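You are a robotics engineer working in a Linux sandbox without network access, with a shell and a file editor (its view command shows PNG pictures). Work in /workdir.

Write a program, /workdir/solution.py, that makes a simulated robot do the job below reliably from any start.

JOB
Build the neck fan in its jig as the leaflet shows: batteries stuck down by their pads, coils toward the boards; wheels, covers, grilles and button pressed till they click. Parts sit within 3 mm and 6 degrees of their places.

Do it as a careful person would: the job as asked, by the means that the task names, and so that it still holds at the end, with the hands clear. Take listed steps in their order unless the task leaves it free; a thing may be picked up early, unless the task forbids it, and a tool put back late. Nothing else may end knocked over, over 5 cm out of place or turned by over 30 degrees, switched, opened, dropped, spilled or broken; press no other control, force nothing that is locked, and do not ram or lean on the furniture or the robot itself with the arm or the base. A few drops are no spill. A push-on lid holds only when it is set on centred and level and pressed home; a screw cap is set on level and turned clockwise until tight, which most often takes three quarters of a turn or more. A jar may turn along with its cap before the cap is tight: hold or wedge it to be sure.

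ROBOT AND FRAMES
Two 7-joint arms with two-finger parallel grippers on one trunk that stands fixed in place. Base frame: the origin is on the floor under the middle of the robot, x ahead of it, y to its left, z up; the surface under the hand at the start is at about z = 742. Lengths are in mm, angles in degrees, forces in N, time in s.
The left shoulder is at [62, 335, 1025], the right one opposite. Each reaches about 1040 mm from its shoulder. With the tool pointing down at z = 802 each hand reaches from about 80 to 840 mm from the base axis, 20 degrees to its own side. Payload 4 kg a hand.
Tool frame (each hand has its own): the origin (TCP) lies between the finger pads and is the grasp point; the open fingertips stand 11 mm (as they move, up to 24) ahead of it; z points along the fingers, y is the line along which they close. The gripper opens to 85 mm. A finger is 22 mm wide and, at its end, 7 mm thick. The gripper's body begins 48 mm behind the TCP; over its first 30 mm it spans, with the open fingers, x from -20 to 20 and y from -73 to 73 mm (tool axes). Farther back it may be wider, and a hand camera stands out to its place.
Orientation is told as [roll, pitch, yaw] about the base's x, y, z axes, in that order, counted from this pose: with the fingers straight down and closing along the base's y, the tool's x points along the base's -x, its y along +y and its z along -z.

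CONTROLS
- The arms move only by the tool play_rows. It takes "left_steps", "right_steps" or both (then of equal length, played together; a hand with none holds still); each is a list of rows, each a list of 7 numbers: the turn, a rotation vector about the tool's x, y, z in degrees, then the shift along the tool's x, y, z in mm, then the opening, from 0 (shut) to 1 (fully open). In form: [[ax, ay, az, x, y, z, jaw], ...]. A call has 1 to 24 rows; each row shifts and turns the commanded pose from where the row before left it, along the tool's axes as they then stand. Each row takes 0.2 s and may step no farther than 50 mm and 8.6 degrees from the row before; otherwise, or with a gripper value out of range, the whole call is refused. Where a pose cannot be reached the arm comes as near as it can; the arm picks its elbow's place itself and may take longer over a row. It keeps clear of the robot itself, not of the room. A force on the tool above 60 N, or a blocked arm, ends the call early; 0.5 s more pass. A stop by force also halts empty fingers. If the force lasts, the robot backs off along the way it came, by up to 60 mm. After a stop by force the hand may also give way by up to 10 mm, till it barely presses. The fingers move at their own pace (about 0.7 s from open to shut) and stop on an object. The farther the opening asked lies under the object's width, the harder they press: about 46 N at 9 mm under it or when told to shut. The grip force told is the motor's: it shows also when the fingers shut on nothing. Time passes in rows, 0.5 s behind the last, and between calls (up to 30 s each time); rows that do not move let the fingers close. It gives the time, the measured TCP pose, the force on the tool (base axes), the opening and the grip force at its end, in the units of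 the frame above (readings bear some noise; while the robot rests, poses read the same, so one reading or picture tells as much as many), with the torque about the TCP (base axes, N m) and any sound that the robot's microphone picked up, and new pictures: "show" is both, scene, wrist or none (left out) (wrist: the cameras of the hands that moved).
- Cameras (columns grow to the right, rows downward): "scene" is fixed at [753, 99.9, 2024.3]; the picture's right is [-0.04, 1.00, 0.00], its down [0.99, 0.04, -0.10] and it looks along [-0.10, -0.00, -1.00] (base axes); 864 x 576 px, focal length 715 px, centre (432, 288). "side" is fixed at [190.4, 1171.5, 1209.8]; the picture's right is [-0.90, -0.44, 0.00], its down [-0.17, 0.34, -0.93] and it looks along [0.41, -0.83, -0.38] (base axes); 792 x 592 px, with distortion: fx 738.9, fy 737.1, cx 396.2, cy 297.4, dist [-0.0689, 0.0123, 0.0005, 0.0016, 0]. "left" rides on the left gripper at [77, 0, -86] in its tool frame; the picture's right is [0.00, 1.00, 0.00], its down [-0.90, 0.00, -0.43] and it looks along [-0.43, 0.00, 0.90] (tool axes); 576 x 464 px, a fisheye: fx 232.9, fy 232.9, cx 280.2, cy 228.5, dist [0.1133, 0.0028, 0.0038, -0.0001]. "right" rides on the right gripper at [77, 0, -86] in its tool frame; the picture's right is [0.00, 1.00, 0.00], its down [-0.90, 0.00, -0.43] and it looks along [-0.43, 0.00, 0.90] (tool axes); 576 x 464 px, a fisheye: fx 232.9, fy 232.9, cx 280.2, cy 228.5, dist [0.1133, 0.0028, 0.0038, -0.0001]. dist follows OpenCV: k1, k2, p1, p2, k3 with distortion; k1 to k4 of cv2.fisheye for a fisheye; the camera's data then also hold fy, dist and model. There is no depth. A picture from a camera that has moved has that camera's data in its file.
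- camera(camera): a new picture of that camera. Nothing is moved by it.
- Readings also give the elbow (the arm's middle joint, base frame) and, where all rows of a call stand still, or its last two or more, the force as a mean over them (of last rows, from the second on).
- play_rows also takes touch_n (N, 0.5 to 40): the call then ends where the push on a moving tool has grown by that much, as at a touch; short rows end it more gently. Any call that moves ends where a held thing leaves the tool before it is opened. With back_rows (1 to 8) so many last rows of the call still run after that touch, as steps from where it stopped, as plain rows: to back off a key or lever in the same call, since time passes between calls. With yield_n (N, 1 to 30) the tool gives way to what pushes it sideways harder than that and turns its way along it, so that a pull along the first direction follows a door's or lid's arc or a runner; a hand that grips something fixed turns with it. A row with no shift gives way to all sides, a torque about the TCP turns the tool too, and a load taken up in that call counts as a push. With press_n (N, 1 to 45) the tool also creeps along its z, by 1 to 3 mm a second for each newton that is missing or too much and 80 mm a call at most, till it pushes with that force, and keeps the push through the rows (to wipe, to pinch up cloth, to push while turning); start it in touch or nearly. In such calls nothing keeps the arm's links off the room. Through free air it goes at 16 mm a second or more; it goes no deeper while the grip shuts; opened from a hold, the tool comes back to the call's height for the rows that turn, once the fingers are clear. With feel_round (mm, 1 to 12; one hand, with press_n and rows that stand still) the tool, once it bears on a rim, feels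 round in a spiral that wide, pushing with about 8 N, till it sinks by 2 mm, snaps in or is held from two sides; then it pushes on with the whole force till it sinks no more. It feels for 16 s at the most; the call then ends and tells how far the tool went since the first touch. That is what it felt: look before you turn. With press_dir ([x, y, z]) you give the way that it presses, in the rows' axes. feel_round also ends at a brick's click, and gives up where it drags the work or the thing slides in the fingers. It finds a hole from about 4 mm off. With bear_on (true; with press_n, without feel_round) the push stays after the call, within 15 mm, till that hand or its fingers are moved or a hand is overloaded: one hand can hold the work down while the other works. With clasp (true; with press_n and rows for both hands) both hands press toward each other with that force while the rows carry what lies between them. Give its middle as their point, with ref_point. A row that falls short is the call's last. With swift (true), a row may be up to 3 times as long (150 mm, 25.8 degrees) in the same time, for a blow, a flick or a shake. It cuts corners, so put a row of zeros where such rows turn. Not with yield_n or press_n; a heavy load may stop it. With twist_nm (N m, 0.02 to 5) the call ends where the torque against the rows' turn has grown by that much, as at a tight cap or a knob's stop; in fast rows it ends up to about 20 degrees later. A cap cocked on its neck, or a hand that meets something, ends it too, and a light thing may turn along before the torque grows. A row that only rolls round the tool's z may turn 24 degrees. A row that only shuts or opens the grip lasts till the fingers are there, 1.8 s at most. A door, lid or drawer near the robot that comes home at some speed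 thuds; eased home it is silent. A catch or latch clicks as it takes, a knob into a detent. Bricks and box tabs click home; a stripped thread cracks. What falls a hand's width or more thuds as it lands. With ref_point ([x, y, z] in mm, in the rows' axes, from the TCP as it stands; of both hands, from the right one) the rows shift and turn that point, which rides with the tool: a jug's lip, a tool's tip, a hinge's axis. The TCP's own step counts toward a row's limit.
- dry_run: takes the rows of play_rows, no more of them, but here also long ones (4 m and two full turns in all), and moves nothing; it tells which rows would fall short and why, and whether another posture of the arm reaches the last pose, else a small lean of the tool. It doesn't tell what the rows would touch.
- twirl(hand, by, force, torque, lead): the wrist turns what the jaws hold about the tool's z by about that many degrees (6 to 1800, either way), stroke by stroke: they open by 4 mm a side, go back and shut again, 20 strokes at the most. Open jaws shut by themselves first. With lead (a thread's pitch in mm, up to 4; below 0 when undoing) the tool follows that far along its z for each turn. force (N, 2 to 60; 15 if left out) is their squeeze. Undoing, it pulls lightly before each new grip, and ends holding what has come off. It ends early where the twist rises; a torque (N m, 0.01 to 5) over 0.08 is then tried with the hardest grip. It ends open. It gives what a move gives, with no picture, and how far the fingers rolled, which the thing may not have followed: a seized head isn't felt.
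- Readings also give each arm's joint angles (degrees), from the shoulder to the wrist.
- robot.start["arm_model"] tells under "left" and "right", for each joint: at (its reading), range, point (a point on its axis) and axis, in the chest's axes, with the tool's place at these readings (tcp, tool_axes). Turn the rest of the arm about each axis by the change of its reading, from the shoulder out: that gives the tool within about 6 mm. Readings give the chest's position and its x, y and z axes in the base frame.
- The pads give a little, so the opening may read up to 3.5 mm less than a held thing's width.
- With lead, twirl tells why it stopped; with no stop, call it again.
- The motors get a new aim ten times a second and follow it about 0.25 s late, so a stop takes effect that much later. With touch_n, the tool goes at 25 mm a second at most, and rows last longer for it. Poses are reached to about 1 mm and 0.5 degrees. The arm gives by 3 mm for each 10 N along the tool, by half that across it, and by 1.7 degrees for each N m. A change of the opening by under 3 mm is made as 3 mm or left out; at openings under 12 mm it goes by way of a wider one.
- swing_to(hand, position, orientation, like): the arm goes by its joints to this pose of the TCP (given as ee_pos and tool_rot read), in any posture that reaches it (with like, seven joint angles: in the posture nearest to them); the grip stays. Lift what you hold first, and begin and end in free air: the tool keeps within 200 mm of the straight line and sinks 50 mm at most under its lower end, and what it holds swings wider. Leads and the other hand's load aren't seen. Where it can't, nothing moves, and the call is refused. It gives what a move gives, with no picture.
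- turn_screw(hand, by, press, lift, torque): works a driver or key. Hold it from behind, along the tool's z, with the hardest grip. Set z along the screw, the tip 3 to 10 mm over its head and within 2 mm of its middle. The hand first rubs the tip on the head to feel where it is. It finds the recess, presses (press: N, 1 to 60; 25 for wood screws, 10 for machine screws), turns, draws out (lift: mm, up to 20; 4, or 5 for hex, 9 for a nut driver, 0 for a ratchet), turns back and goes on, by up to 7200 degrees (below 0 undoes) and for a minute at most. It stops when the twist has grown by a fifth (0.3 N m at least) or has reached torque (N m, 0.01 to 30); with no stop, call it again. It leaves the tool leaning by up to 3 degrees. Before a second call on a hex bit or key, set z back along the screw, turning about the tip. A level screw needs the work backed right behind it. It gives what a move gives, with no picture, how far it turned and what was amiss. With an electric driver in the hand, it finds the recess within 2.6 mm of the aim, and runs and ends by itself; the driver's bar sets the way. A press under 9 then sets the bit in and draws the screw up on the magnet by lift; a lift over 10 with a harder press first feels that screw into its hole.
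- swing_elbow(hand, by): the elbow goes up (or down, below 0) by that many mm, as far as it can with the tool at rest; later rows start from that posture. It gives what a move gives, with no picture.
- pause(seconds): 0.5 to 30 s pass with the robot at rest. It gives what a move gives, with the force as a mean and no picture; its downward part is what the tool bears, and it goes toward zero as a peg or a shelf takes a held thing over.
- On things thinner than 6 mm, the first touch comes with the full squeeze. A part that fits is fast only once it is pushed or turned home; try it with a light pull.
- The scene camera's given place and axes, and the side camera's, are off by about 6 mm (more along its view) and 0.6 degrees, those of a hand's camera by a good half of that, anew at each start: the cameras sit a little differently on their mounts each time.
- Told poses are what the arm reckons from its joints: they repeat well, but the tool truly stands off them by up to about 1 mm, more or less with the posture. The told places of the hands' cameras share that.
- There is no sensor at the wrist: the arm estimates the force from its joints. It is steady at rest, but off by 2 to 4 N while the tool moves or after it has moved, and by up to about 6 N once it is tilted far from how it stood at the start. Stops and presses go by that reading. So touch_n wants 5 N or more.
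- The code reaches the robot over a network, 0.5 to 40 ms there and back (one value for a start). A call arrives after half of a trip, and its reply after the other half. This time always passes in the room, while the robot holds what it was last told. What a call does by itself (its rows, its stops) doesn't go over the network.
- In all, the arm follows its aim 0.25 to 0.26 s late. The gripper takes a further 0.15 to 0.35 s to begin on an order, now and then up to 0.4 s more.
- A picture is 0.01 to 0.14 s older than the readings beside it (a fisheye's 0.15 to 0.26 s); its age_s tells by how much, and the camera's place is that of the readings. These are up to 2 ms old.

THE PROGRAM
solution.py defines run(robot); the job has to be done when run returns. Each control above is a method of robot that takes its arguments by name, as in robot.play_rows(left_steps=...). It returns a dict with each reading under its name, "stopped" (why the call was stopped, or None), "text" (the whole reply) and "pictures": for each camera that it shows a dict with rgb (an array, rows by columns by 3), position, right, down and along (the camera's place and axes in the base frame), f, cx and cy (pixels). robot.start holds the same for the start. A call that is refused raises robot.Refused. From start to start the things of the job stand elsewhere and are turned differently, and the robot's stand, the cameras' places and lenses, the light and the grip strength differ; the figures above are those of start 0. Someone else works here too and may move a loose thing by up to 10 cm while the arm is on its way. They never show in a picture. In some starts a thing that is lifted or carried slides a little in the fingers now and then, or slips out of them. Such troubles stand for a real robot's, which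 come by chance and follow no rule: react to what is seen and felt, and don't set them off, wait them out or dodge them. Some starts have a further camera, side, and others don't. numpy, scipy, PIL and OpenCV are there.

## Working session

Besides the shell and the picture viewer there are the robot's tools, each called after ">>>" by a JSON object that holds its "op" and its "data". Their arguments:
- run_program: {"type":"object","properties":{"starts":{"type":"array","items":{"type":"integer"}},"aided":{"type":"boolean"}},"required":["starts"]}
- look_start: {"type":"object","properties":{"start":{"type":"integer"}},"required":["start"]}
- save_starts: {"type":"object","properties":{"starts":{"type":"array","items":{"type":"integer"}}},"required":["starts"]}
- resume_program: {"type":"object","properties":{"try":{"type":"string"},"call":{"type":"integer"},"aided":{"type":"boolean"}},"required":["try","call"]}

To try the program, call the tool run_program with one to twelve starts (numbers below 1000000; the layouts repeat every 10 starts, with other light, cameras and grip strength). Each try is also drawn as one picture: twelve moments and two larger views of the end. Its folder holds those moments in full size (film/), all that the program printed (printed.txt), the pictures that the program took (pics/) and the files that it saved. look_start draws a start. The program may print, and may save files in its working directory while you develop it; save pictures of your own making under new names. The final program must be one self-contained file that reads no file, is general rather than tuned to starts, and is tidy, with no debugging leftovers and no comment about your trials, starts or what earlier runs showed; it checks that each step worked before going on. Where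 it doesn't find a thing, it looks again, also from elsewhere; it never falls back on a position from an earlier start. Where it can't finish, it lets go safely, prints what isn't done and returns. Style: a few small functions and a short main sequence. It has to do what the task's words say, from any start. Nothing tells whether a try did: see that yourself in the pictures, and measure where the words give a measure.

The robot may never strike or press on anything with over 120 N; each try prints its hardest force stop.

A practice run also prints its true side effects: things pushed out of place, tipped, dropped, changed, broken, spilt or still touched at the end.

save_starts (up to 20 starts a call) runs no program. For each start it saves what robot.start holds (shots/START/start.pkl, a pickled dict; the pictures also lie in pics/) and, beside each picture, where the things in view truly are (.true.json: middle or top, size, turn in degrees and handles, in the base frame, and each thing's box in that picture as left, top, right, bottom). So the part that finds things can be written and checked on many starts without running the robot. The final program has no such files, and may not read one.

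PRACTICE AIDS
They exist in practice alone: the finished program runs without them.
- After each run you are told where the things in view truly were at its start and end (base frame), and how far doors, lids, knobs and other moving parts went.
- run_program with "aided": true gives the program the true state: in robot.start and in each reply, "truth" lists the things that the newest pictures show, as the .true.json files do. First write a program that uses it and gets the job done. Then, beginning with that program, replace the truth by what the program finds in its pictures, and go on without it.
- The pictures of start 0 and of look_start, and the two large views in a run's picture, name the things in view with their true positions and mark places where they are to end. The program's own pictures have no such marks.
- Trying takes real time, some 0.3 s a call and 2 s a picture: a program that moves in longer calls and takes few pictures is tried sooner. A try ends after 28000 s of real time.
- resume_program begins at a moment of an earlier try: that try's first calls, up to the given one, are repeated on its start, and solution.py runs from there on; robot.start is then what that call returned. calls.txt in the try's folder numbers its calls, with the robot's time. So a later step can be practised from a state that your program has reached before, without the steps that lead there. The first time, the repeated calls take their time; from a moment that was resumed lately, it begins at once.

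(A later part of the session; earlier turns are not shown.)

View /workdir/tmp/m0.png

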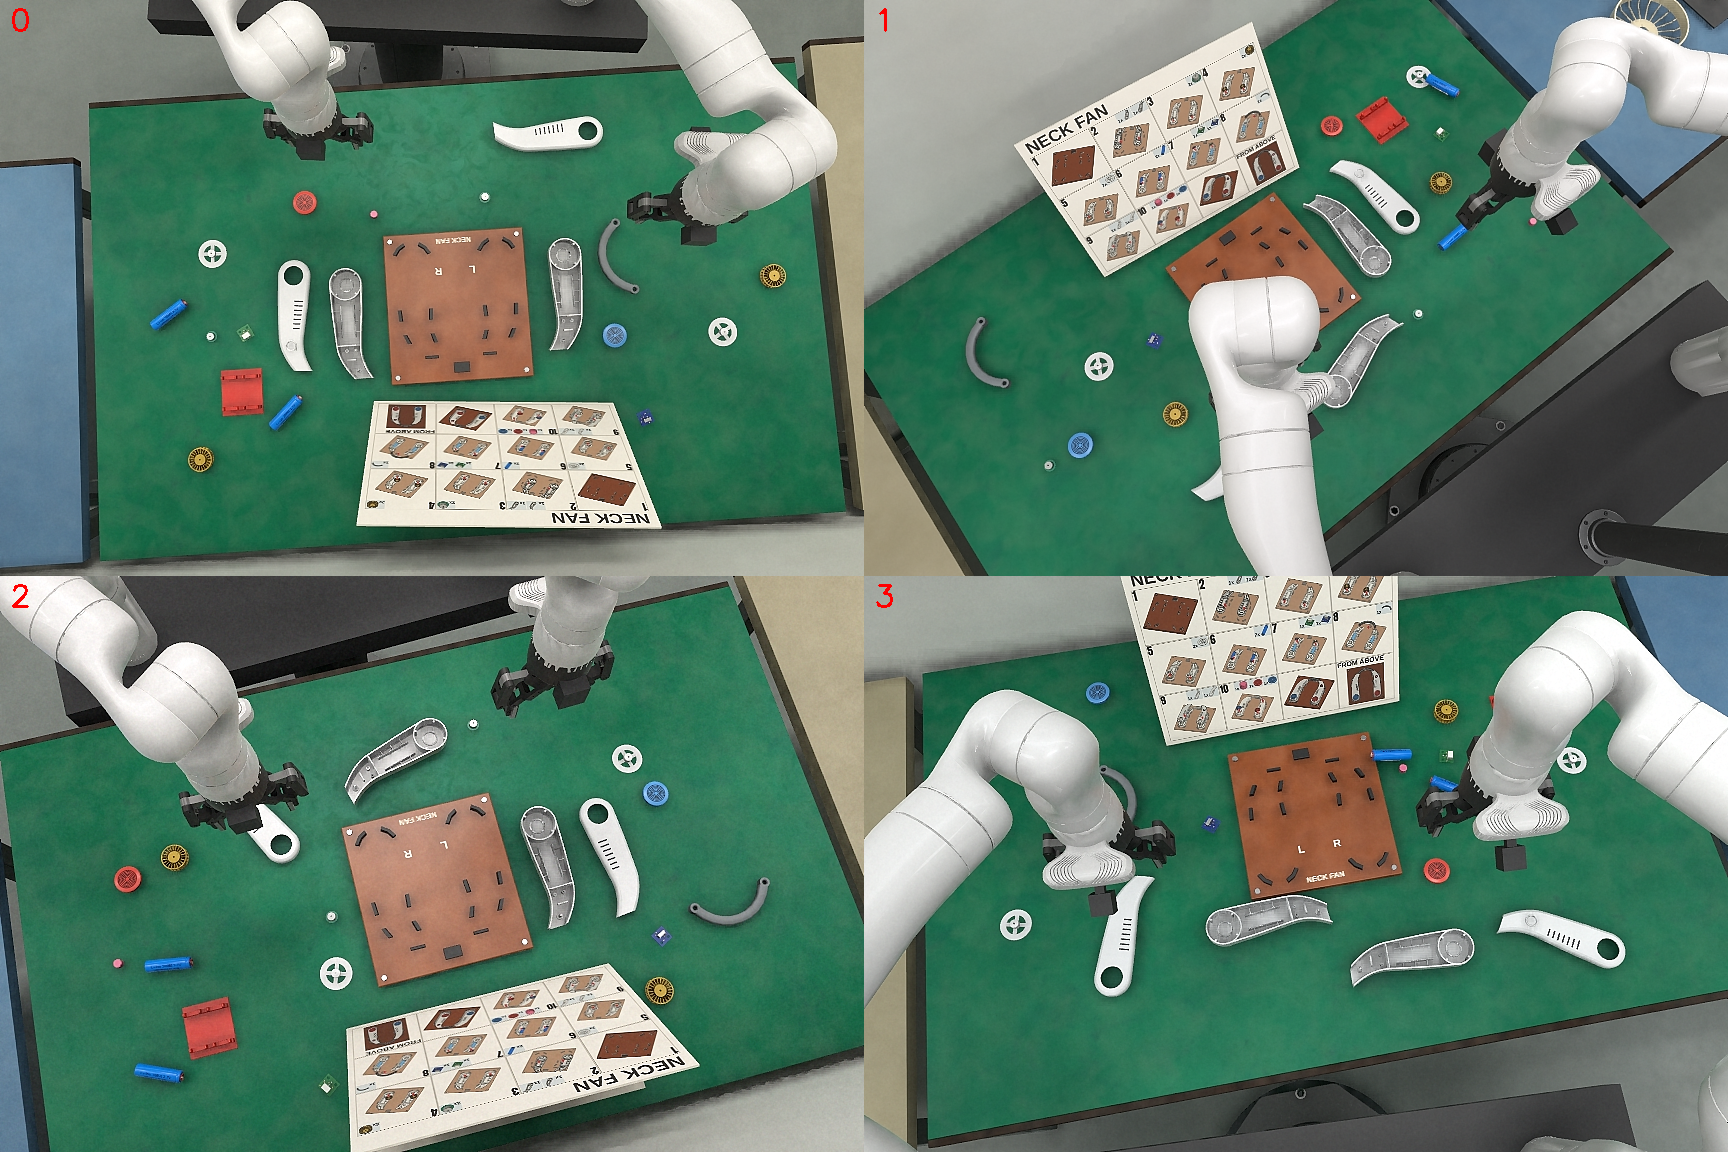

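View /workdir/tmp/m1.png

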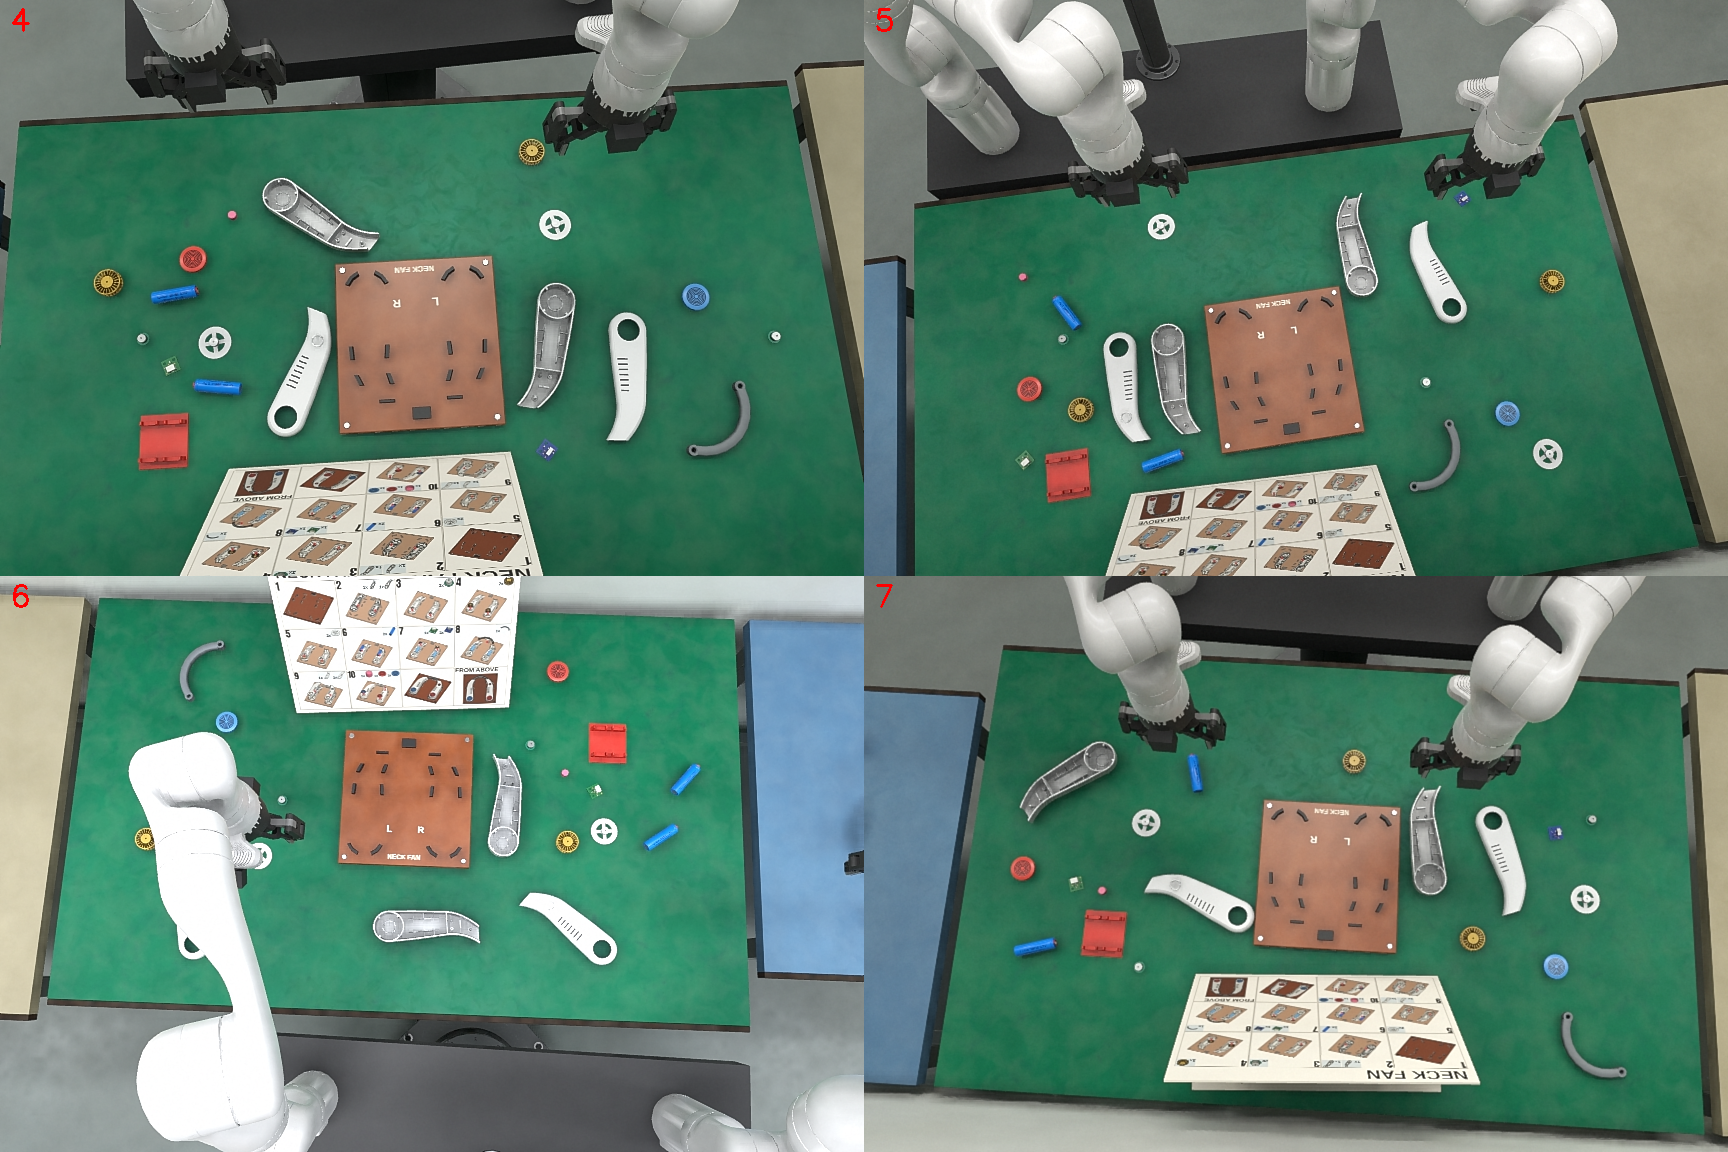

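View /workdir/tmp/m2.png

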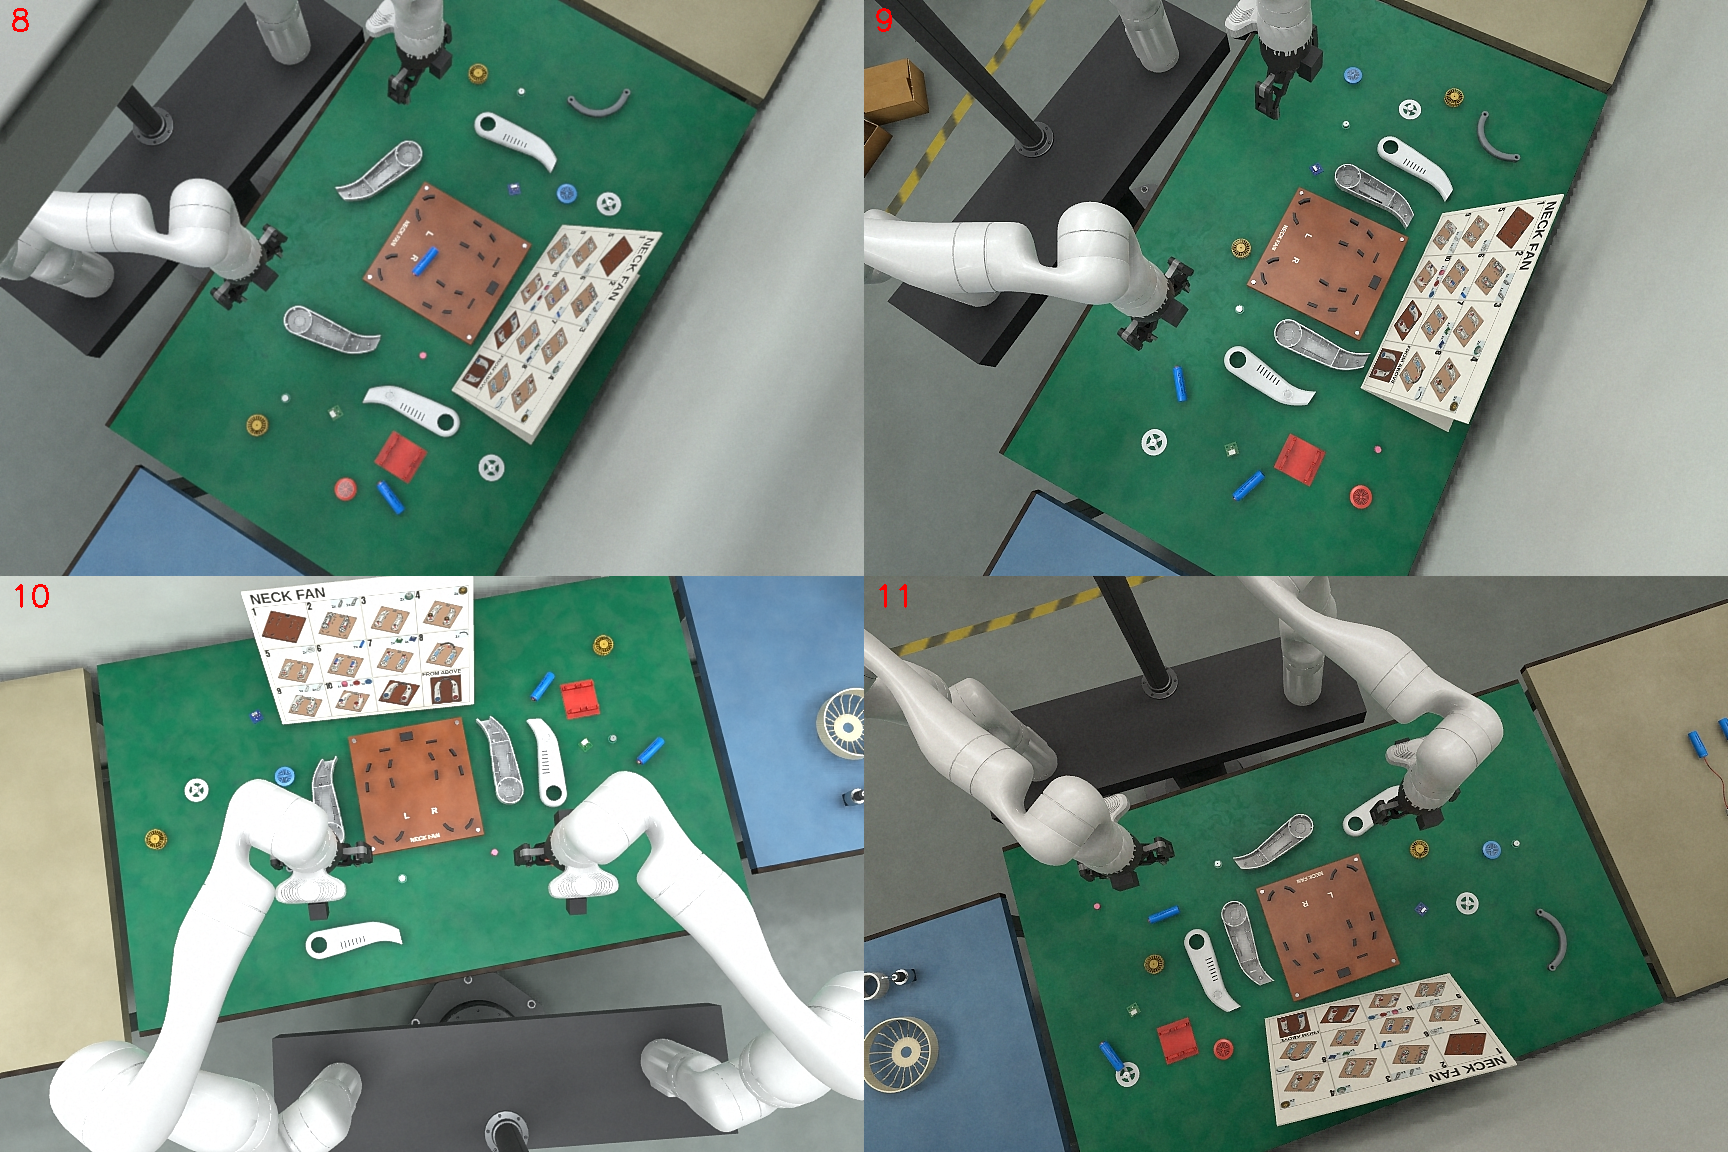

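```bash
cd /workdir && cat > tmp/lst.py <<'E'
import json,glob,pickle,sys
for i in map(int,sys.argv[1:]):
    T={}
    for f in glob.glob(f'shots/{i}/pics/*.true.json'):
        d=json.load(open(f))
        for k in d:
            if k not in('time_s','things'): print(k,d[k])
        for t in d['things']:
            T[(t['name'],tuple(t.get('centre',[])))]=t
    s=pickle.load(open(f'shots/{i}/start.pkl','rb'))
    print('== start',i,s['left_ee_pos'],s['right_ee_pos'],s['left_joint angles'],s['right_joint angles'])
    for k in sorted(T):
        t=dict(T[k]); t.pop('box')
        print('  ',*[v for v in t.values()])
E
python3 tmp/lst.py 0 1 2 3 4 5 6 7 8 9 10 11
```

```text
== start 0 [549.4, 421.3, 1021.8] [453.2, -76.2, 1002.7] [20.2, 33.6, 55.0, 76.9, -27.2, 83.2, -146.6] [16.6, 25.9, -24.7, 83.8, 11.0, 72.6, 137.7]
   blower motor [472.0, 174.0, 749.0] [20.0, 20.0, 14.0] 168.0 0 [742.0, 756.0]
   blower motor [744.0, -303.0, 749.0] [20.0, 20.0, 14.0] 34.0 0 [742.0, 756.0]
   blower wheel [594.0, 691.0, 749.0] [41.0, 39.0, 13.0] -60.0 0 [742.0, 755.0]
   blower wheel [958.0, -305.0, 749.0] [41.0, 39.0, 13.0] 148.0 0 [742.0, 755.0]
   blue intake grille [712.0, 412.0, 747.0] [42.0, 42.0, 9.0] -76.0 0 [742.0, 751.0]
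   charging board [853.0, 471.0, 747.0] [24.0, 24.0, 10.0] -64.0 0 [742.0, 752.0]
   control board [735.0, -243.0, 747.0] [24.0, 24.0, 10.0] -55.0 0 [742.0, 752.0]
   left bare shell [642.0, 320.0, 753.0] [68.0, 196.0, 22.0] -84.0 0 [742.0, 764.0]
   left shell cover [352.0, 285.0, 750.0] [68.0, 196.0, 15.0] -170.0 0 [742.0, 757.0]
   neck band [575.0, 408.0, 748.0] [139.0, 54.0, 12.0] -163.0 0 [742.0, 754.0]
   padded battery [707.0, -377.0, 752.0] [71.0, 18.0, 19.0] 131.0 0 [742.0, 762.0]
   padded battery [870.0, -160.0, 752.0] [71.0, 18.0, 19.0] 140.0 0 [742.0, 762.0]
   right bare shell [710.0, -54.0, 753.0] [68.0, 196.0, 22.0] -84.0 0 [742.0, 764.0]
   right shell cover [699.0, -154.0, 751.0] [68.0, 196.0, 18.0] -89.0 0 [742.0, 760.0]
   window plate [596.0, -311.0, 747.0] [51.0, 51.0, 10.0] 4.0 0 [742.0, 752.0]
   window plate [697.0, 605.0, 747.0] [51.0, 51.0, 10.0] -142.0 0 [742.0, 752.0]
== start 1 [435.3, 325.6, 1086.2] [453.9, -74.1, 1062.8] [-53.0, 27.5, -82.8, 88.0, 27.2, 88.4, 150.3] [21.5, 23.3, -17.9, 75.1, 7.0, 82.6, 141.1]
   blower motor [423.0, 14.0, 748.0] [20.0, 20.0, 14.0] 44.0 0 [741.0, 754.0]
   blower motor [579.0, 688.0, 748.0] [20.0, 20.0, 14.0] -60.0 0 [741.0, 754.0]
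   blower wheel [526.0, 468.0, 747.0] [41.0, 39.0, 13.0] -76.0 0 [741.0, 753.0]
   blower wheel [600.0, -181.0, 747.0] [41.0, 39.0, 13.0] 53.0 0 [741.0, 753.0]
   blue intake grille [577.0, 627.0, 745.0] [42.0, 42.0, 9.0] 14.0 0 [741.0, 750.0]
   charging board [658.0, 428.0, 746.0] [24.0, 24.0, 10.0] -59.0 0 [741.0, 750.0]
   control board [681.0, -251.0, 746.0] [24.0, 24.0, 10.0] -76.0 0 [741.0, 750.0]
   left bare shell [418.0, 155.0, 752.0] [68.0, 196.0, 22.0] -158.0 0 [741.0, 763.0]
   left shell cover [408.0, 411.0, 748.0] [68.0, 196.0, 15.0] 20.0 0 [741.0, 756.0]
   neck band [808.0, 689.0, 747.0] [139.0, 54.0, 12.0] -9.0 0 [741.0, 753.0]
   padded battery [500.0, -133.0, 750.0] [71.0, 18.0, 19.0] -85.0 0 [741.0, 760.0]
   padded battery [760.0, -316.0, 751.0] [71.0, 18.0, 19.0] -157.0 1 [740.0, 761.0]
   right bare shell [615.0, 27.0, 752.0] [68.0, 196.0, 22.0] -89.0 0 [741.0, 763.0]
   right shell cover [649.0, -66.0, 750.0] [68.0, 196.0, 18.0] -85.0 0 [741.0, 759.0]
   window plate [677.0, 533.0, 746.0] [51.0, 51.0, 10.0] -22.0 0 [741.0, 750.0]
   window plate [809.0, -296.0, 746.0] [51.0, 51.0, 10.0] 10.0 0 [741.0, 750.0]
== start 2 [490.4, 234.6, 1029.3] [518.0, -163.9, 999.7] [-27.3, 33.4, -67.2, 84.9, 30.8, 81.9, 139.3] [-3.6, 31.7, -39.5, 79.6, 20.2, 75.8, 143.4]
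   blower motor [380.0, 192.0, 747.0] [20.0, 20.0, 14.0] 41.0 0 [740.0, 753.0]
   blower motor [628.0, -125.0, 747.0] [20.0, 20.0, 14.0] -77.0 0 [740.0, 753.0]
   blower wheel [462.0, -340.0, 746.0] [41.0, 39.0, 13.0] 139.0 0 [740.0, 753.0]
   blower wheel [890.0, 331.0, 746.0] [41.0, 39.0, 13.0] 62.0 0 [740.0, 753.0]
   blue intake grille [587.0, 442.0, 744.0] [42.0, 42.0, 9.0] -15.0 0 [740.0, 749.0]
   charging board [812.0, 367.0, 745.0] [24.0, 24.0, 10.0] 115.0 0 [740.0, 750.0]
   control board [874.0, -197.0, 745.0] [24.0, 24.0, 10.0] -147.0 0 [740.0, 750.0]
   left bare shell [651.0, 231.0, 751.0] [68.0, 196.0, 22.0] -91.0 0 [740.0, 762.0]
   left shell cover [663.0, 335.0, 747.0] [68.0, 196.0, 15.0] -86.0 0 [740.0, 755.0]
   neck band [801.0, 494.0, 746.0] [139.0, 54.0, 12.0] -87.0 0 [740.0, 752.0]
   padded battery [628.0, -384.0, 750.0] [71.0, 18.0, 19.0] 78.0 0 [740.0, 759.0]
   padded battery [783.0, -432.0, 750.0] [71.0, 18.0, 19.0] 64.0 0 [740.0, 759.0]
   right bare shell [405.0, 48.0, 751.0] [68.0, 196.0, 22.0] -166.0 0 [740.0, 762.0]
   right shell cover [434.0, -206.0, 749.0] [68.0, 196.0, 18.0] 116.0 0 [740.0, 758.0]
   window plate [514.0, 421.0, 745.0] [51.0, 51.0, 10.0] -79.0 0 [740.0, 749.0]
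   window plate [716.0, -142.0, 745.0] [51.0, 51.0, 10.0] 160.0 0 [740.0, 749.0]
== start 3 [507.0, 196.1, 1000.0] [489.3, -237.2, 1043.6] [-10.4, 29.8, -43.3, 84.1, 20.7, 74.2, 145.3] [-26.4, 30.8, -63.7, 83.2, 27.5, 82.8, 142.6]
   blower motor [606.0, -471.0, 737.0] [20.0, 20.0, 14.0] -168.0 0 [731.0, 744.0]
   blower motor [627.0, 367.0, 737.0] [20.0, 20.0, 14.0] 133.0 0 [731.0, 744.0]
   blower wheel [690.0, 471.0, 737.0] [41.0, 39.0, 13.0] 141.0 0 [731.0, 743.0]
   blower wheel [815.0, -329.0, 737.0] [41.0, 39.0, 13.0] -97.0 0 [731.0, 743.0]
   blue intake grille [932.0, 283.0, 735.0] [42.0, 42.0, 9.0] 26.0 0 [731.0, 740.0]
   charging board [655.0, 103.0, 735.0] [24.0, 24.0, 10.0] -35.0 0 [731.0, 740.0]
   control board [731.0, -315.0, 735.0] [24.0, 24.0, 10.0] 169.0 0 [731.0, 740.0]
   left bare shell [476.0, 27.0, 742.0] [68.0, 196.0, 22.0] -171.0 0 [731.0, 753.0]
   left shell cover [481.0, 257.0, 738.0] [68.0, 196.0, 15.0] -102.0 0 [731.0, 746.0]
   neck band [717.0, 252.0, 737.0] [139.0, 54.0, 12.0] -174.0 0 [731.0, 743.0]
   padded battery [668.0, -307.0, 740.0] [71.0, 18.0, 19.0] 59.0 0 [731.0, 750.0]
   padded battery [738.0, -215.0, 746.0] [71.0, 18.0, 19.0] 91.0 12 [729.0, 763.0]
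   right bare shell [388.0, -191.0, 742.0] [68.0, 196.0, 22.0] 0.0 0 [731.0, 753.0]
   right shell cover [391.0, -434.0, 740.0] [68.0, 196.0, 18.0] -30.0 0 [731.0, 749.0]
   window plate [522.0, 430.0, 735.0] [51.0, 51.0, 10.0] 82.0 0 [731.0, 740.0]
   window plate [695.0, -529.0, 735.0] [51.0, 51.0, 10.0] -178.0 0 [731.0, 740.0]
== start 4 [492.9, 230.3, 1035.4] [410.5, -208.3, 1084.3] [-25.6, 32.6, -65.2, 83.5, 29.8, 82.5, 140.2] [-14.8, 11.7, -41.8, 89.5, 8.0, 81.7, 152.5]
   blower motor [612.0, -443.0, 742.0] [20.0, 20.0, 14.0] 6.0 0 [735.0, 749.0]
   blower motor [718.0, 533.0, 742.0] [20.0, 20.0, 14.0] 18.0 0 [735.0, 749.0]
   blower wheel [371.0, 201.0, 741.0] [41.0, 39.0, 13.0] 24.0 0 [735.0, 748.0]
   blower wheel [517.0, -494.0, 741.0] [41.0, 39.0, 13.0] 31.0 0 [735.0, 748.0]
   blue intake grille [642.0, 422.0, 740.0] [42.0, 42.0, 9.0] -158.0 0 [735.0, 744.0]
   charging board [849.0, 156.0, 740.0] [24.0, 24.0, 10.0] -44.0 0 [735.0, 745.0]
   control board [659.0, -402.0, 740.0] [24.0, 24.0, 10.0] -71.0 0 [735.0, 745.0]
   left bare shell [693.0, 178.0, 746.0] [68.0, 196.0, 22.0] -105.0 0 [735.0, 757.0]
   left shell cover [752.0, 292.0, 743.0] [68.0, 196.0, 15.0] -97.0 0 [735.0, 750.0]
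   neck band [844.0, 429.0, 741.0] [139.0, 54.0, 12.0] -46.0 0 [735.0, 747.0]
   padded battery [549.0, -388.0, 745.0] [71.0, 18.0, 19.0] 94.0 0 [735.0, 754.0]
   padded battery [701.0, -329.0, 745.0] [71.0, 18.0, 19.0] -101.0 0 [735.0, 754.0]
   right bare shell [447.0, -157.0, 746.0] [68.0, 196.0, 22.0] -42.0 0 [735.0, 757.0]
   right shell cover [695.0, -200.0, 744.0] [68.0, 196.0, 18.0] 62.0 0 [735.0, 753.0]
   window plate [498.0, 222.0, 740.0] [51.0, 51.0, 10.0] -76.0 0 [735.0, 745.0]
   window plate [630.0, -333.0, 740.0] [51.0, 51.0, 10.0] -86.0 0 [735.0, 745.0]
== start 5 [431.1, 456.3, 1067.1] [376.3, -3.5, 1070.3] [25.3, 15.6, 58.2, 91.1, -13.3, 80.6, -146.0] [47.5, 19.7, 2.6, 77.7, -0.9, 82.5, 135.1]
   blower motor [489.0, -223.0, 744.0] [20.0, 20.0, 14.0] -57.0 0 [737.0, 751.0]
   blower motor [660.0, 410.0, 744.0] [20.0, 20.0, 14.0] -39.0 0 [737.0, 751.0]
   blower wheel [512.0, 677.0, 744.0] [41.0, 39.0, 13.0] 132.0 0 [737.0, 750.0]
   blower wheel [620.0, -198.0, 744.0] [41.0, 39.0, 13.0] -91.0 0 [737.0, 750.0]
   blue intake grille [735.0, 540.0, 742.0] [42.0, 42.0, 9.0] 156.0 0 [737.0, 746.0]
   charging board [324.0, 549.0, 742.0] [24.0, 24.0, 10.0] -62.0 0 [737.0, 747.0]
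   control board [690.0, -301.0, 742.0] [24.0, 24.0, 10.0] -54.0 0 [737.0, 747.0]
   left bare shell [393.0, 328.0, 748.0] [68.0, 196.0, 22.0] 94.0 0 [737.0, 759.0]
   left shell cover [466.0, 467.0, 745.0] [68.0, 196.0, 15.0] 106.0 0 [737.0, 752.0]
   neck band [797.0, 408.0, 743.0] [139.0, 54.0, 12.0] -41.0 0 [737.0, 749.0]
   padded battery [442.0, -212.0, 747.0] [71.0, 18.0, 19.0] -149.0 0 [737.0, 757.0]
   padded battery [726.0, -63.0, 747.0] [71.0, 18.0, 19.0] 101.0 0 [737.0, 757.0]
   right bare shell [590.0, -28.0, 748.0] [68.0, 196.0, 22.0] -90.0 0 [737.0, 759.0]
   right shell cover [590.0, -116.0, 746.0] [68.0, 196.0, 18.0] -90.0 0 [737.0, 755.0]
   window plate [299.0, -28.0, 742.0] [51.0, 51.0, 10.0] -62.0 0 [737.0, 747.0]
   window plate [813.0, 596.0, 742.0] [51.0, 51.0, 10.0] -64.0 0 [737.0, 747.0]
== start 6 [484.8, 397.5, 1022.4] [488.7, -535.9, 1017.8] [13.1, 19.1, 30.9, 90.1, -10.1, 73.7, -160.8] [-1.6, 26.6, 38.4, 82.0, -16.7, 77.1, -139.2]
   blower motor [607.0, 438.0, 754.0] [20.0, 20.0, 14.0] -70.0 0 [747.0, 761.0]
   blower motor [748.0, -38.0, 754.0] [20.0, 20.0, 14.0] -152.0 0 [747.0, 761.0]
   blower wheel [514.0, 689.0, 754.0] [41.0, 39.0, 13.0] -16.0 0 [747.0, 760.0]
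   blower wheel [557.0, -115.0, 754.0] [41.0, 39.0, 13.0] -164.0 0 [747.0, 760.0]
   blue intake grille [758.0, 562.0, 752.0] [42.0, 42.0, 9.0] -173.0 0 [747.0, 756.0]
   charging board [616.0, 625.0, 752.0] [24.0, 24.0, 10.0] 22.0 0 [747.0, 757.0]
   control board [662.0, -167.0, 752.0] [24.0, 24.0, 10.0] -150.0 0 [747.0, 757.0]
   left bare shell [377.0, 144.0, 758.0] [68.0, 196.0, 22.0] -173.0 0 [747.0, 769.0]
   left shell cover [389.0, 586.0, 755.0] [68.0, 196.0, 15.0] -75.0 0 [747.0, 762.0]
   neck band [870.0, 635.0, 753.0] [139.0, 54.0, 12.0] -24.0 0 [747.0, 759.0]
   padded battery [577.0, -293.0, 757.0] [71.0, 18.0, 19.0] -53.0 0 [747.0, 767.0]
   padded battery [695.0, -340.0, 757.0] [71.0, 18.0, 19.0] -39.0 0 [747.0, 767.0]
   right bare shell [618.0, 8.0, 758.0] [68.0, 196.0, 22.0] -94.0 0 [747.0, 769.0]
   right shell cover [396.0, -126.0, 756.0] [68.0, 196.0, 18.0] -38.0 0 [747.0, 765.0]
   window plate [495.0, 473.0, 752.0] [51.0, 51.0, 10.0] -122.0 0 [747.0, 757.0]
   window plate [584.0, -187.0, 752.0] [51.0, 51.0, 10.0] -174.0 0 [747.0, 757.0]
== start 7 [511.1, 185.2, 987.0] [493.3, -228.8, 986.8] [-7.5, 30.9, -40.8, 84.1, 20.6, 72.7, 144.5] [-18.3, 29.0, -48.1, 89.8, 22.4, 71.1, 146.5]
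   blower motor [493.0, 486.0, 745.0] [20.0, 20.0, 14.0] -47.0 0 [739.0, 752.0]
   blower motor [825.0, -302.0, 745.0] [20.0, 20.0, 14.0] 23.0 0 [739.0, 752.0]
   blower wheel [419.0, 48.0, 745.0] [41.0, 39.0, 13.0] 110.0 0 [739.0, 751.0]
   blower wheel [728.0, 276.0, 745.0] [41.0, 39.0, 13.0] 109.0 0 [739.0, 751.0]
   blue intake grille [765.0, 422.0, 743.0] [42.0, 42.0, 9.0] -68.0 0 [739.0, 748.0]
   charging board [523.0, 422.0, 743.0] [24.0, 24.0, 10.0] 10.0 0 [739.0, 748.0]
   control board [688.0, -434.0, 743.0] [24.0, 24.0, 10.0] 110.0 0 [739.0, 748.0]
   left bare shell [560.0, 189.0, 750.0] [68.0, 196.0, 22.0] 100.0 0 [739.0, 761.0]
   left shell cover [580.0, 324.0, 746.0] [68.0, 196.0, 15.0] -69.0 0 [739.0, 754.0]Traceback (most recent call last):
  File "/workdir/tmp/lst.py", line 13, in <module>
    t=dict(T[k]); t.pop('box')
                  ~~~~~^^^^^^^
KeyError: 'box'
```

View /workdir/runs/002_start1/pics/000_side.png

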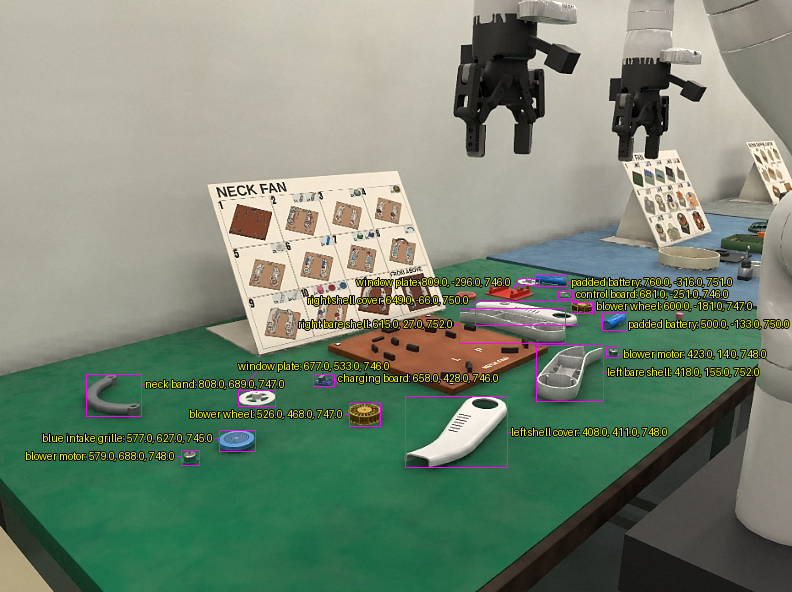

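```bash
cd /workdir && sed -i "s/t.pop('box')/t.pop('box',0)/" tmp/lst.py && python3 tmp/lst.py 7 8 9 10 11 | cut -c1-110 && cat > geo.py <<'E'
import numpy as np, cv2
from scipy.spatial.transform import Rotation as Rot
R0=np.diag([-1.,1,-1])
def rot(rpy): return Rot.from_euler('xyz',rpy,degrees=True).as_matrix()@R0
def rpy(R): return Rot.from_matrix(R@R0.T).as_euler('xyz',degrees=True)
class Cam:
    def __init__(s,p):
        s.p=np.array(p['position'],float)
        R=np.array([p['right'],p['down'],p['along']],float).T
        u,_,v=np.linalg.svd(R); s.R=u@v
        s.f=p['f']; s.fy=p.get('fy',p['f']); s.cx=p['cx']; s.cy=p['cy']
        s.model=p.get('model'); s.dist=np.array(p.get('dist',[0,0,0,0,0]),float)
        s.rgb=p.get('rgb')
        s.K=np.array([[s.f,0,s.cx],[0,s.fy,s.cy],[0,0,1]])
    def proj(s,P):
        P=np.asarray(P,float); q=(P-s.p)@s.R
        if s.model=='fisheye':
            r=np.hypot(q[...,0],q[...,1])+1e-9; t=np.arctan2(r,q[...,2]); k=s.dist
            td=t*(1+t*t*(k[0]+t*t*(k[1]+t*t*(k[2]+t*t*k[3]))))
            x,y=q[...,0]*td/r,q[...,1]*td/r
        else:
            x,y=q[...,0]/q[...,2],q[...,1]/q[...,2]; k=s.dist; r2=x*x+y*y
            g=1+r2*(k[0]+r2*(k[1]+r2*k[4]))
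            x,y=x*g+2*k[2]*x*y+k[3]*(r2+2*x*x), y*g+k[2]*(r2+2*y*y)+2*k[3]*x*y
        return np.stack([s.f*x+s.cx,s.fy*y+s.cy],-1)
    def ray(s,uv):
        uv=np.asarray(uv,float); sh=uv.shape[:-1]
        if s.model=='fisheye':
            x,y=(uv[...,0]-s.cx)/s.f,(uv[...,1]-s.cy)/s.fy; td=np.hypot(x,y)+1e-12; k=s.dist
            T=np.linspace(0,1.7,2000); t=np.interp(td,T*(1+T*T*(k[0]+T*T*(k[1]+T*T*(k[2]+T*T*k[3])))),T)
            d=np.stack([x/td*np.sin(t),y/td*np.sin(t),np.cos(t)],-1)
        else:
            n=cv2.undistortPoints(uv.reshape(-1,1,2),s.K,s.dist).reshape(*sh,2)
            d=np.concatenate([n,np.ones((*sh,1))],-1); d/=np.linalg.norm(d,axis=-1,keepdims=True)
        return d@s.R.T
    def plane(s,uv,z):
        d=s.ray(uv); return s.p+d*((z-s.p[2])/d[...,2:])
def tri(obs):
    A=np.zeros((3,3)); b=np.zeros(3)
    for c,uv in obs:
        d=c.ray(uv); M=np.eye(3)-np.outer(d,d); A+=M; b+=M@c.p
    return np.linalg.solve(A,b)
E
python3 -c "
from geo import *; import pickle
s=pickle.load(open('shots/0/start.pkl','rb'))['pictures']
a,b=Cam(s['scene']),Cam(s['side'])
print(tri([(a,(662,528)),(b,(135,158))]),tri([(a,(357,525)),(b,(292,122))]),tri([(a,(613,403)),(b,(228,331))]),a.plane((373,402),742),a.plane((613,403),742))
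print(a.plane([(384,236),(522,228),(535,375),(392,385)],750))
"
```

```text
== start 7 [511.1, 185.2, 987.0] [493.3, -228.8, 986.8] [-7.5, 30.9, -40.8, 84.1, 20.6, 72.7, 144.5] [-18.3, 2
   blower motor [493.0, 486.0, 745.0] [20.0, 20.0, 14.0] -47.0 0 [739.0, 752.0]
   blower motor [825.0, -302.0, 745.0] [20.0, 20.0, 14.0] 23.0 0 [739.0, 752.0]
   blower wheel [419.0, 48.0, 745.0] [41.0, 39.0, 13.0] 110.0 0 [739.0, 751.0]
   blower wheel [728.0, 276.0, 745.0] [41.0, 39.0, 13.0] 109.0 0 [739.0, 751.0]
   blue intake grille [765.0, 422.0, 743.0] [42.0, 42.0, 9.0] -68.0 0 [739.0, 748.0]
   charging board [523.0, 422.0, 743.0] [24.0, 24.0, 10.0] 10.0 0 [739.0, 748.0]
   control board [688.0, -434.0, 743.0] [24.0, 24.0, 10.0] 110.0 0 [739.0, 748.0]
   left bare shell [560.0, 189.0, 750.0] [68.0, 196.0, 22.0] 100.0 0 [739.0, 761.0]
   left shell cover [580.0, 324.0, 746.0] [68.0, 196.0, 15.0] -69.0 0 [739.0, 754.0]
   neck band [905.0, 474.0, 745.0] [139.0, 54.0, 12.0] -133.0 0 [739.0, 751.0]
   padded battery [466.0, -243.0, 748.0] [71.0, 18.0, 19.0] -165.0 0 [739.0, 758.0]
   padded battery [806.0, -484.0, 748.0] [71.0, 18.0, 19.0] 108.0 0 [739.0, 758.0]
   right bare shell [499.0, -471.0, 750.0] [68.0, 196.0, 22.0] -143.0 0 [739.0, 761.0]
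   right shell cover [702.0, -204.0, 748.0] [68.0, 196.0, 18.0] 157.0 0 [739.0, 757.0]
   window plate [565.0, -323.0, 743.0] [51.0, 51.0, 10.0] -100.0 0 [739.0, 748.0]
   window plate [641.0, 476.0, 743.0] [51.0, 51.0, 10.0] 3.0 0 [739.0, 748.0]
== start 8 [444.1, 313.9, 1077.1] [443.2, -122.7, 1083.4] [-48.5, 26.7, -77.7, 87.9, 26.1, 86.3, 150.3] [6.5, 
   blower motor [540.0, 548.0, 756.0] [20.0, 20.0, 14.0] -108.0 0 [749.0, 763.0]
   blower motor [548.0, -281.0, 756.0] [20.0, 20.0, 14.0] 165.0 0 [749.0, 763.0]
   blower wheel [439.0, 523.0, 755.0] [41.0, 39.0, 13.0] -60.0 0 [749.0, 762.0]
   blower wheel [537.0, -356.0, 755.0] [41.0, 39.0, 13.0] 25.0 0 [749.0, 762.0]
   blue intake grille [754.0, 417.0, 754.0] [42.0, 42.0, 9.0] 45.0 0 [749.0, 758.0]
   charging board [657.0, 359.0, 754.0] [24.0, 24.0, 10.0] 48.0 0 [749.0, 759.0]
   control board [646.0, -242.0, 754.0] [24.0, 24.0, 10.0] 158.0 0 [749.0, 759.0]
   left bare shell [412.0, 214.0, 760.0] [68.0, 196.0, 22.0] 167.0 0 [749.0, 771.0]
   left shell cover [596.0, 448.0, 757.0] [68.0, 196.0, 15.0] -78.0 0 [749.0, 764.0]
   neck band [695.0, 626.0, 755.0] [139.0, 54.0, 12.0] -135.0 0 [749.0, 761.0]
   padded battery [605.0, 112.0, 771.0] [71.0, 18.0, 19.0] -92.0 0 [761.0, 780.0]
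   padded battery [835.0, -305.0, 759.0] [71.0, 18.0, 19.0] 165.0 0 [749.0, 768.0]
   right bare shell [537.0, -120.0, 760.0] [68.0, 196.0, 22.0] -77.0 0 [749.0, 771.0]
   right shell cover [769.0, -142.0, 758.0] [68.0, 196.0, 18.0] 101.0 0 [749.0, 767.0]
   window plate [838.0, 455.0, 754.0] [51.0, 51.0, 10.0] 57.0 0 [749.0, 759.0]
   window plate [963.0, -139.0, 754.0] [51.0, 51.0, 10.0] -104.0 0 [749.0, 759.0]
== start 9 [492.2, 230.6, 1065.6] [515.0, -172.9, 1006.1] [-18.1, 25.1, -48.5, 79.4, 18.7, 83.6, 150.3] [-7.6,
   blower motor [528.0, 406.0, 741.0] [20.0, 20.0, 14.0] 20.0 0 [734.0, 747.0]
   blower motor [557.0, -81.0, 741.0] [20.0, 20.0, 14.0] 151.0 0 [734.0, 747.0]
   blower wheel [487.0, 32.0, 740.0] [41.0, 39.0, 13.0] 85.0 0 [734.0, 747.0]
   blower wheel [705.0, 593.0, 740.0] [41.0, 39.0, 13.0] 6.0 0 [734.0, 747.0]
   blue intake grille [477.0, 523.0, 738.0] [42.0, 42.0, 9.0] -18.0 0 [734.0, 743.0]
   charging board [527.0, 278.0, 739.0] [24.0, 24.0, 10.0] 153.0 0 [734.0, 744.0]
   control board [699.0, -327.0, 739.0] [24.0, 24.0, 10.0] -131.0 0 [734.0, 744.0]
   left bare shell [668.0, 287.0, 745.0] [68.0, 196.0, 22.0] -89.0 0 [734.0, 756.0]
   left shell cover [713.0, 396.0, 741.0] [68.0, 196.0, 15.0] -92.0 0 [734.0, 749.0]
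   neck band [830.0, 543.0, 740.0] [139.0, 54.0, 12.0] 152.0 0 [734.0, 746.0]
   padded battery [540.0, -274.0, 744.0] [71.0, 18.0, 19.0] 135.0 0 [734.0, 753.0]
   padded battery [765.0, -366.0, 744.0] [71.0, 18.0, 19.0] -107.0 0 [734.0, 753.0]
   right bare shell [741.0, -61.0, 745.0] [68.0, 196.0, 22.0] -85.0 0 [734.0, 756.0]
   right shell cover [683.0, -170.0, 743.0] [68.0, 196.0, 18.0] -93.0 0 [734.0, 752.0]
   window plate [560.0, -397.0, 739.0] [51.0, 51.0, 10.0] -30.0 0 [734.0, 743.0]
   window plate [633.0, 518.0, 739.0] [51.0, 51.0, 10.0] -173.0 0 [734.0, 743.0]
== start 10 [469.4, 274.1, 1077.2] [451.0, -89.4, 1059.9] [-34.1, 25.3, -64.4, 83.1, 22.8, 85.7, 150.2] [17.3,
   blower motor [472.0, 174.0, 751.0] [20.0, 20.0, 14.0] 168.0 0 [745.0, 758.0]
   blower motor [744.0, -303.0, 751.0] [20.0, 20.0, 14.0] 34.0 0 [745.0, 758.0]
   blower wheel [594.0, 691.0, 751.0] [41.0, 39.0, 13.0] -60.0 0 [745.0, 757.0]
   blower wheel [958.0, -305.0, 751.0] [41.0, 39.0, 13.0] 148.0 0 [745.0, 757.0]
   blue intake grille [712.0, 412.0, 749.0] [42.0, 42.0, 9.0] -76.0 0 [745.0, 754.0]
   charging board [853.0, 471.0, 749.0] [24.0, 24.0, 10.0] -64.0 0 [745.0, 754.0]
   control board [735.0, -243.0, 749.0] [24.0, 24.0, 10.0] -55.0 0 [745.0, 754.0]
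   left bare shell [642.0, 320.0, 756.0] [68.0, 196.0, 22.0] -84.0 0 [745.0, 767.0]
   left shell cover [352.0, 285.0, 752.0] [68.0, 196.0, 15.0] -170.0 0 [745.0, 760.0]
   neck band [575.0, 408.0, 751.0] [139.0, 54.0, 12.0] -163.0 0 [745.0, 757.0]
   padded battery [707.0, -377.0, 754.0] [71.0, 18.0, 19.0] 131.0 0 [745.0, 764.0]
   padded battery [870.0, -160.0, 754.0] [71.0, 18.0, 19.0] 140.0 0 [745.0, 764.0]
   right bare shell [710.0, -54.0, 756.0] [68.0, 196.0, 22.0] -84.0 0 [745.0, 767.0]
   right shell cover [699.0, -154.0, 754.0] [68.0, 196.0, 18.0] -89.0 0 [745.0, 763.0]
   window plate [596.0, -311.0, 749.0] [51.0, 51.0, 10.0] 4.0 0 [745.0, 754.0]
   window plate [697.0, 605.0, 749.0] [51.0, 51.0, 10.0] -142.0 0 [745.0, 754.0]
== start 11 [493.6, 386.9, 1045.5] [449.8, -96.2, 1055.0] [31.7, 24.8, 59.8, 86.2, -21.5, 81.3, -151.0] [15.4,
   blower motor [423.0, 14.0, 753.0] [20.0, 20.0, 14.0] 44.0 0 [746.0, 759.0]
   blower motor [579.0, 688.0, 753.0] [20.0, 20.0, 14.0] -60.0 0 [746.0, 759.0]
   blower wheel [526.0, 468.0, 752.0] [41.0, 39.0, 13.0] -76.0 0 [746.0, 758.0]
   blower wheel [600.0, -181.0, 752.0] [41.0, 39.0, 13.0] 53.0 0 [746.0, 758.0]
   blue intake grille [577.0, 627.0, 750.0] [42.0, 42.0, 9.0] 14.0 0 [746.0, 755.0]
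   charging board [658.0, 428.0, 751.0] [24.0, 24.0, 10.0] -59.0 0 [746.0, 755.0]
   control board [681.0, -251.0, 751.0] [24.0, 24.0, 10.0] -76.0 0 [746.0, 755.0]
   left bare shell [418.0, 155.0, 757.0] [68.0, 196.0, 22.0] -158.0 0 [746.0, 768.0]
   left shell cover [408.0, 411.0, 753.0] [68.0, 196.0, 15.0] 20.0 0 [746.0, 761.0]
   neck band [808.0, 689.0, 752.0] [139.0, 54.0, 12.0] -9.0 0 [746.0, 758.0]
   padded battery [500.0, -133.0, 755.0] [71.0, 18.0, 19.0] -85.0 0 [746.0, 765.0]
   padded battery [760.0, -316.0, 756.0] [71.0, 18.0, 19.0] -157.0 1 [745.0, 766.0]
   right bare shell [615.0, 27.0, 757.0] [68.0, 196.0, 22.0] -89.0 0 [746.0, 768.0]
   right shell cover [649.0, -66.0, 755.0] [68.0, 196.0, 18.0] -85.0 0 [746.0, 764.0]
   window plate [677.0, 533.0, 751.0] [51.0, 51.0, 10.0] -22.0 0 [746.0, 755.0]
   window plate [809.0, -296.0, 751.0] [51.0, 51.0, 10.0] 10.0 0 [746.0, 755.0]
[ 970.48161137  424.12417928 1009.60826833] [987.20593285   4.07949765 998.79306836] [822.13707265 420.7172871  771.45840524] [832.78794214  -1.81581714 742.        ] [818.10226487 423.91931024 742.        ]
[[535.41633584   4.79922349 750.        ]
 [511.17152847 253.33555382 750.        ]
 [773.97881869 283.2299664  750.        ]
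 [801.28995133  30.99832238 750.        ]]
```

```bash
cd /workdir && cat > mv.py <<'E'
def rows_to(p0,Ra,p1,Rb,jaw,step=45,turn=8):
    rv=Rot.from_matrix(Ra.T@Rb).as_rotvec()
    n=max(1,int(np.ceil(max(np.linalg.norm(p1-p0)/step,np.degrees(np.linalg.norm(rv))/turn))))
    rows=[];R=Ra
    for i in range(n):
        rows.append([*np.degrees(rv/n),*(R.T@(p1-p0)/n),jaw]); R=R@Rot.from_rotvec(rv/n).as_matrix()
    return [[float(x) for x in r] for r in rows]
class Bot:
    def __init__(s,robot): s.r=robot; s.s=robot.start
    def pose(s,h): return np.array(s.s[h+'_ee_pos']),rot(s.s[h+'_tool_rot'])
    def go(s,h,p,R,jaw=1,**k):
        p0,Ra=s.pose(h); rows=rows_to(p0,Ra,np.array(p,float),R,jaw)
        for i in range(0,len(rows),24):
            s.s=s.r.play_rows(**{h+'_steps':rows[i:i+24]},**k)
        print('go',h,np.round(p,1),np.round(rpy(R),1),'->',s.s[h+'_ee_pos'],s.s[h+'_tool_rot'],s.s[h+'_ft_force'],s.s[h+'_joint angles'],s.s['stopped'],s.s['t'])
        return s.s
E
cat geo.py mv.py > solution.py; cat >> solution.py <<'E'
def run(robot):
    import os
    print(os.getcwd())
    b=Bot(robot)
    TL=np.array([970,424,1005.]);TR=np.array([987,4,1005.]);BL=np.array([805,421,742.])
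    ex=(TR-TL); ey=BL-TL; n=np.cross(ey,ex); n/=np.linalg.norm(n); print(n)
    R=rot([0,-38,2])
    b.go('right',[400,-350,1000],R0)
    b.go('left',[650,380,1020],R)
    print(b.s['text'])
    for j,v in enumerate([.25,.54,.80]):
        for u in [.125,.375,.625,.875][::(1,-1)[j%2]]:
            c=TL+u*ex+v*ey+n*112+R[:,0]*15
            b.go('left',c-R@np.array([77,0,-86.]),R)
            r=robot.camera(camera='left')
    print(r['text'], r.keys())
    b.go('left',[650,380,1020],R0)
E
```

```text
(no output)
```

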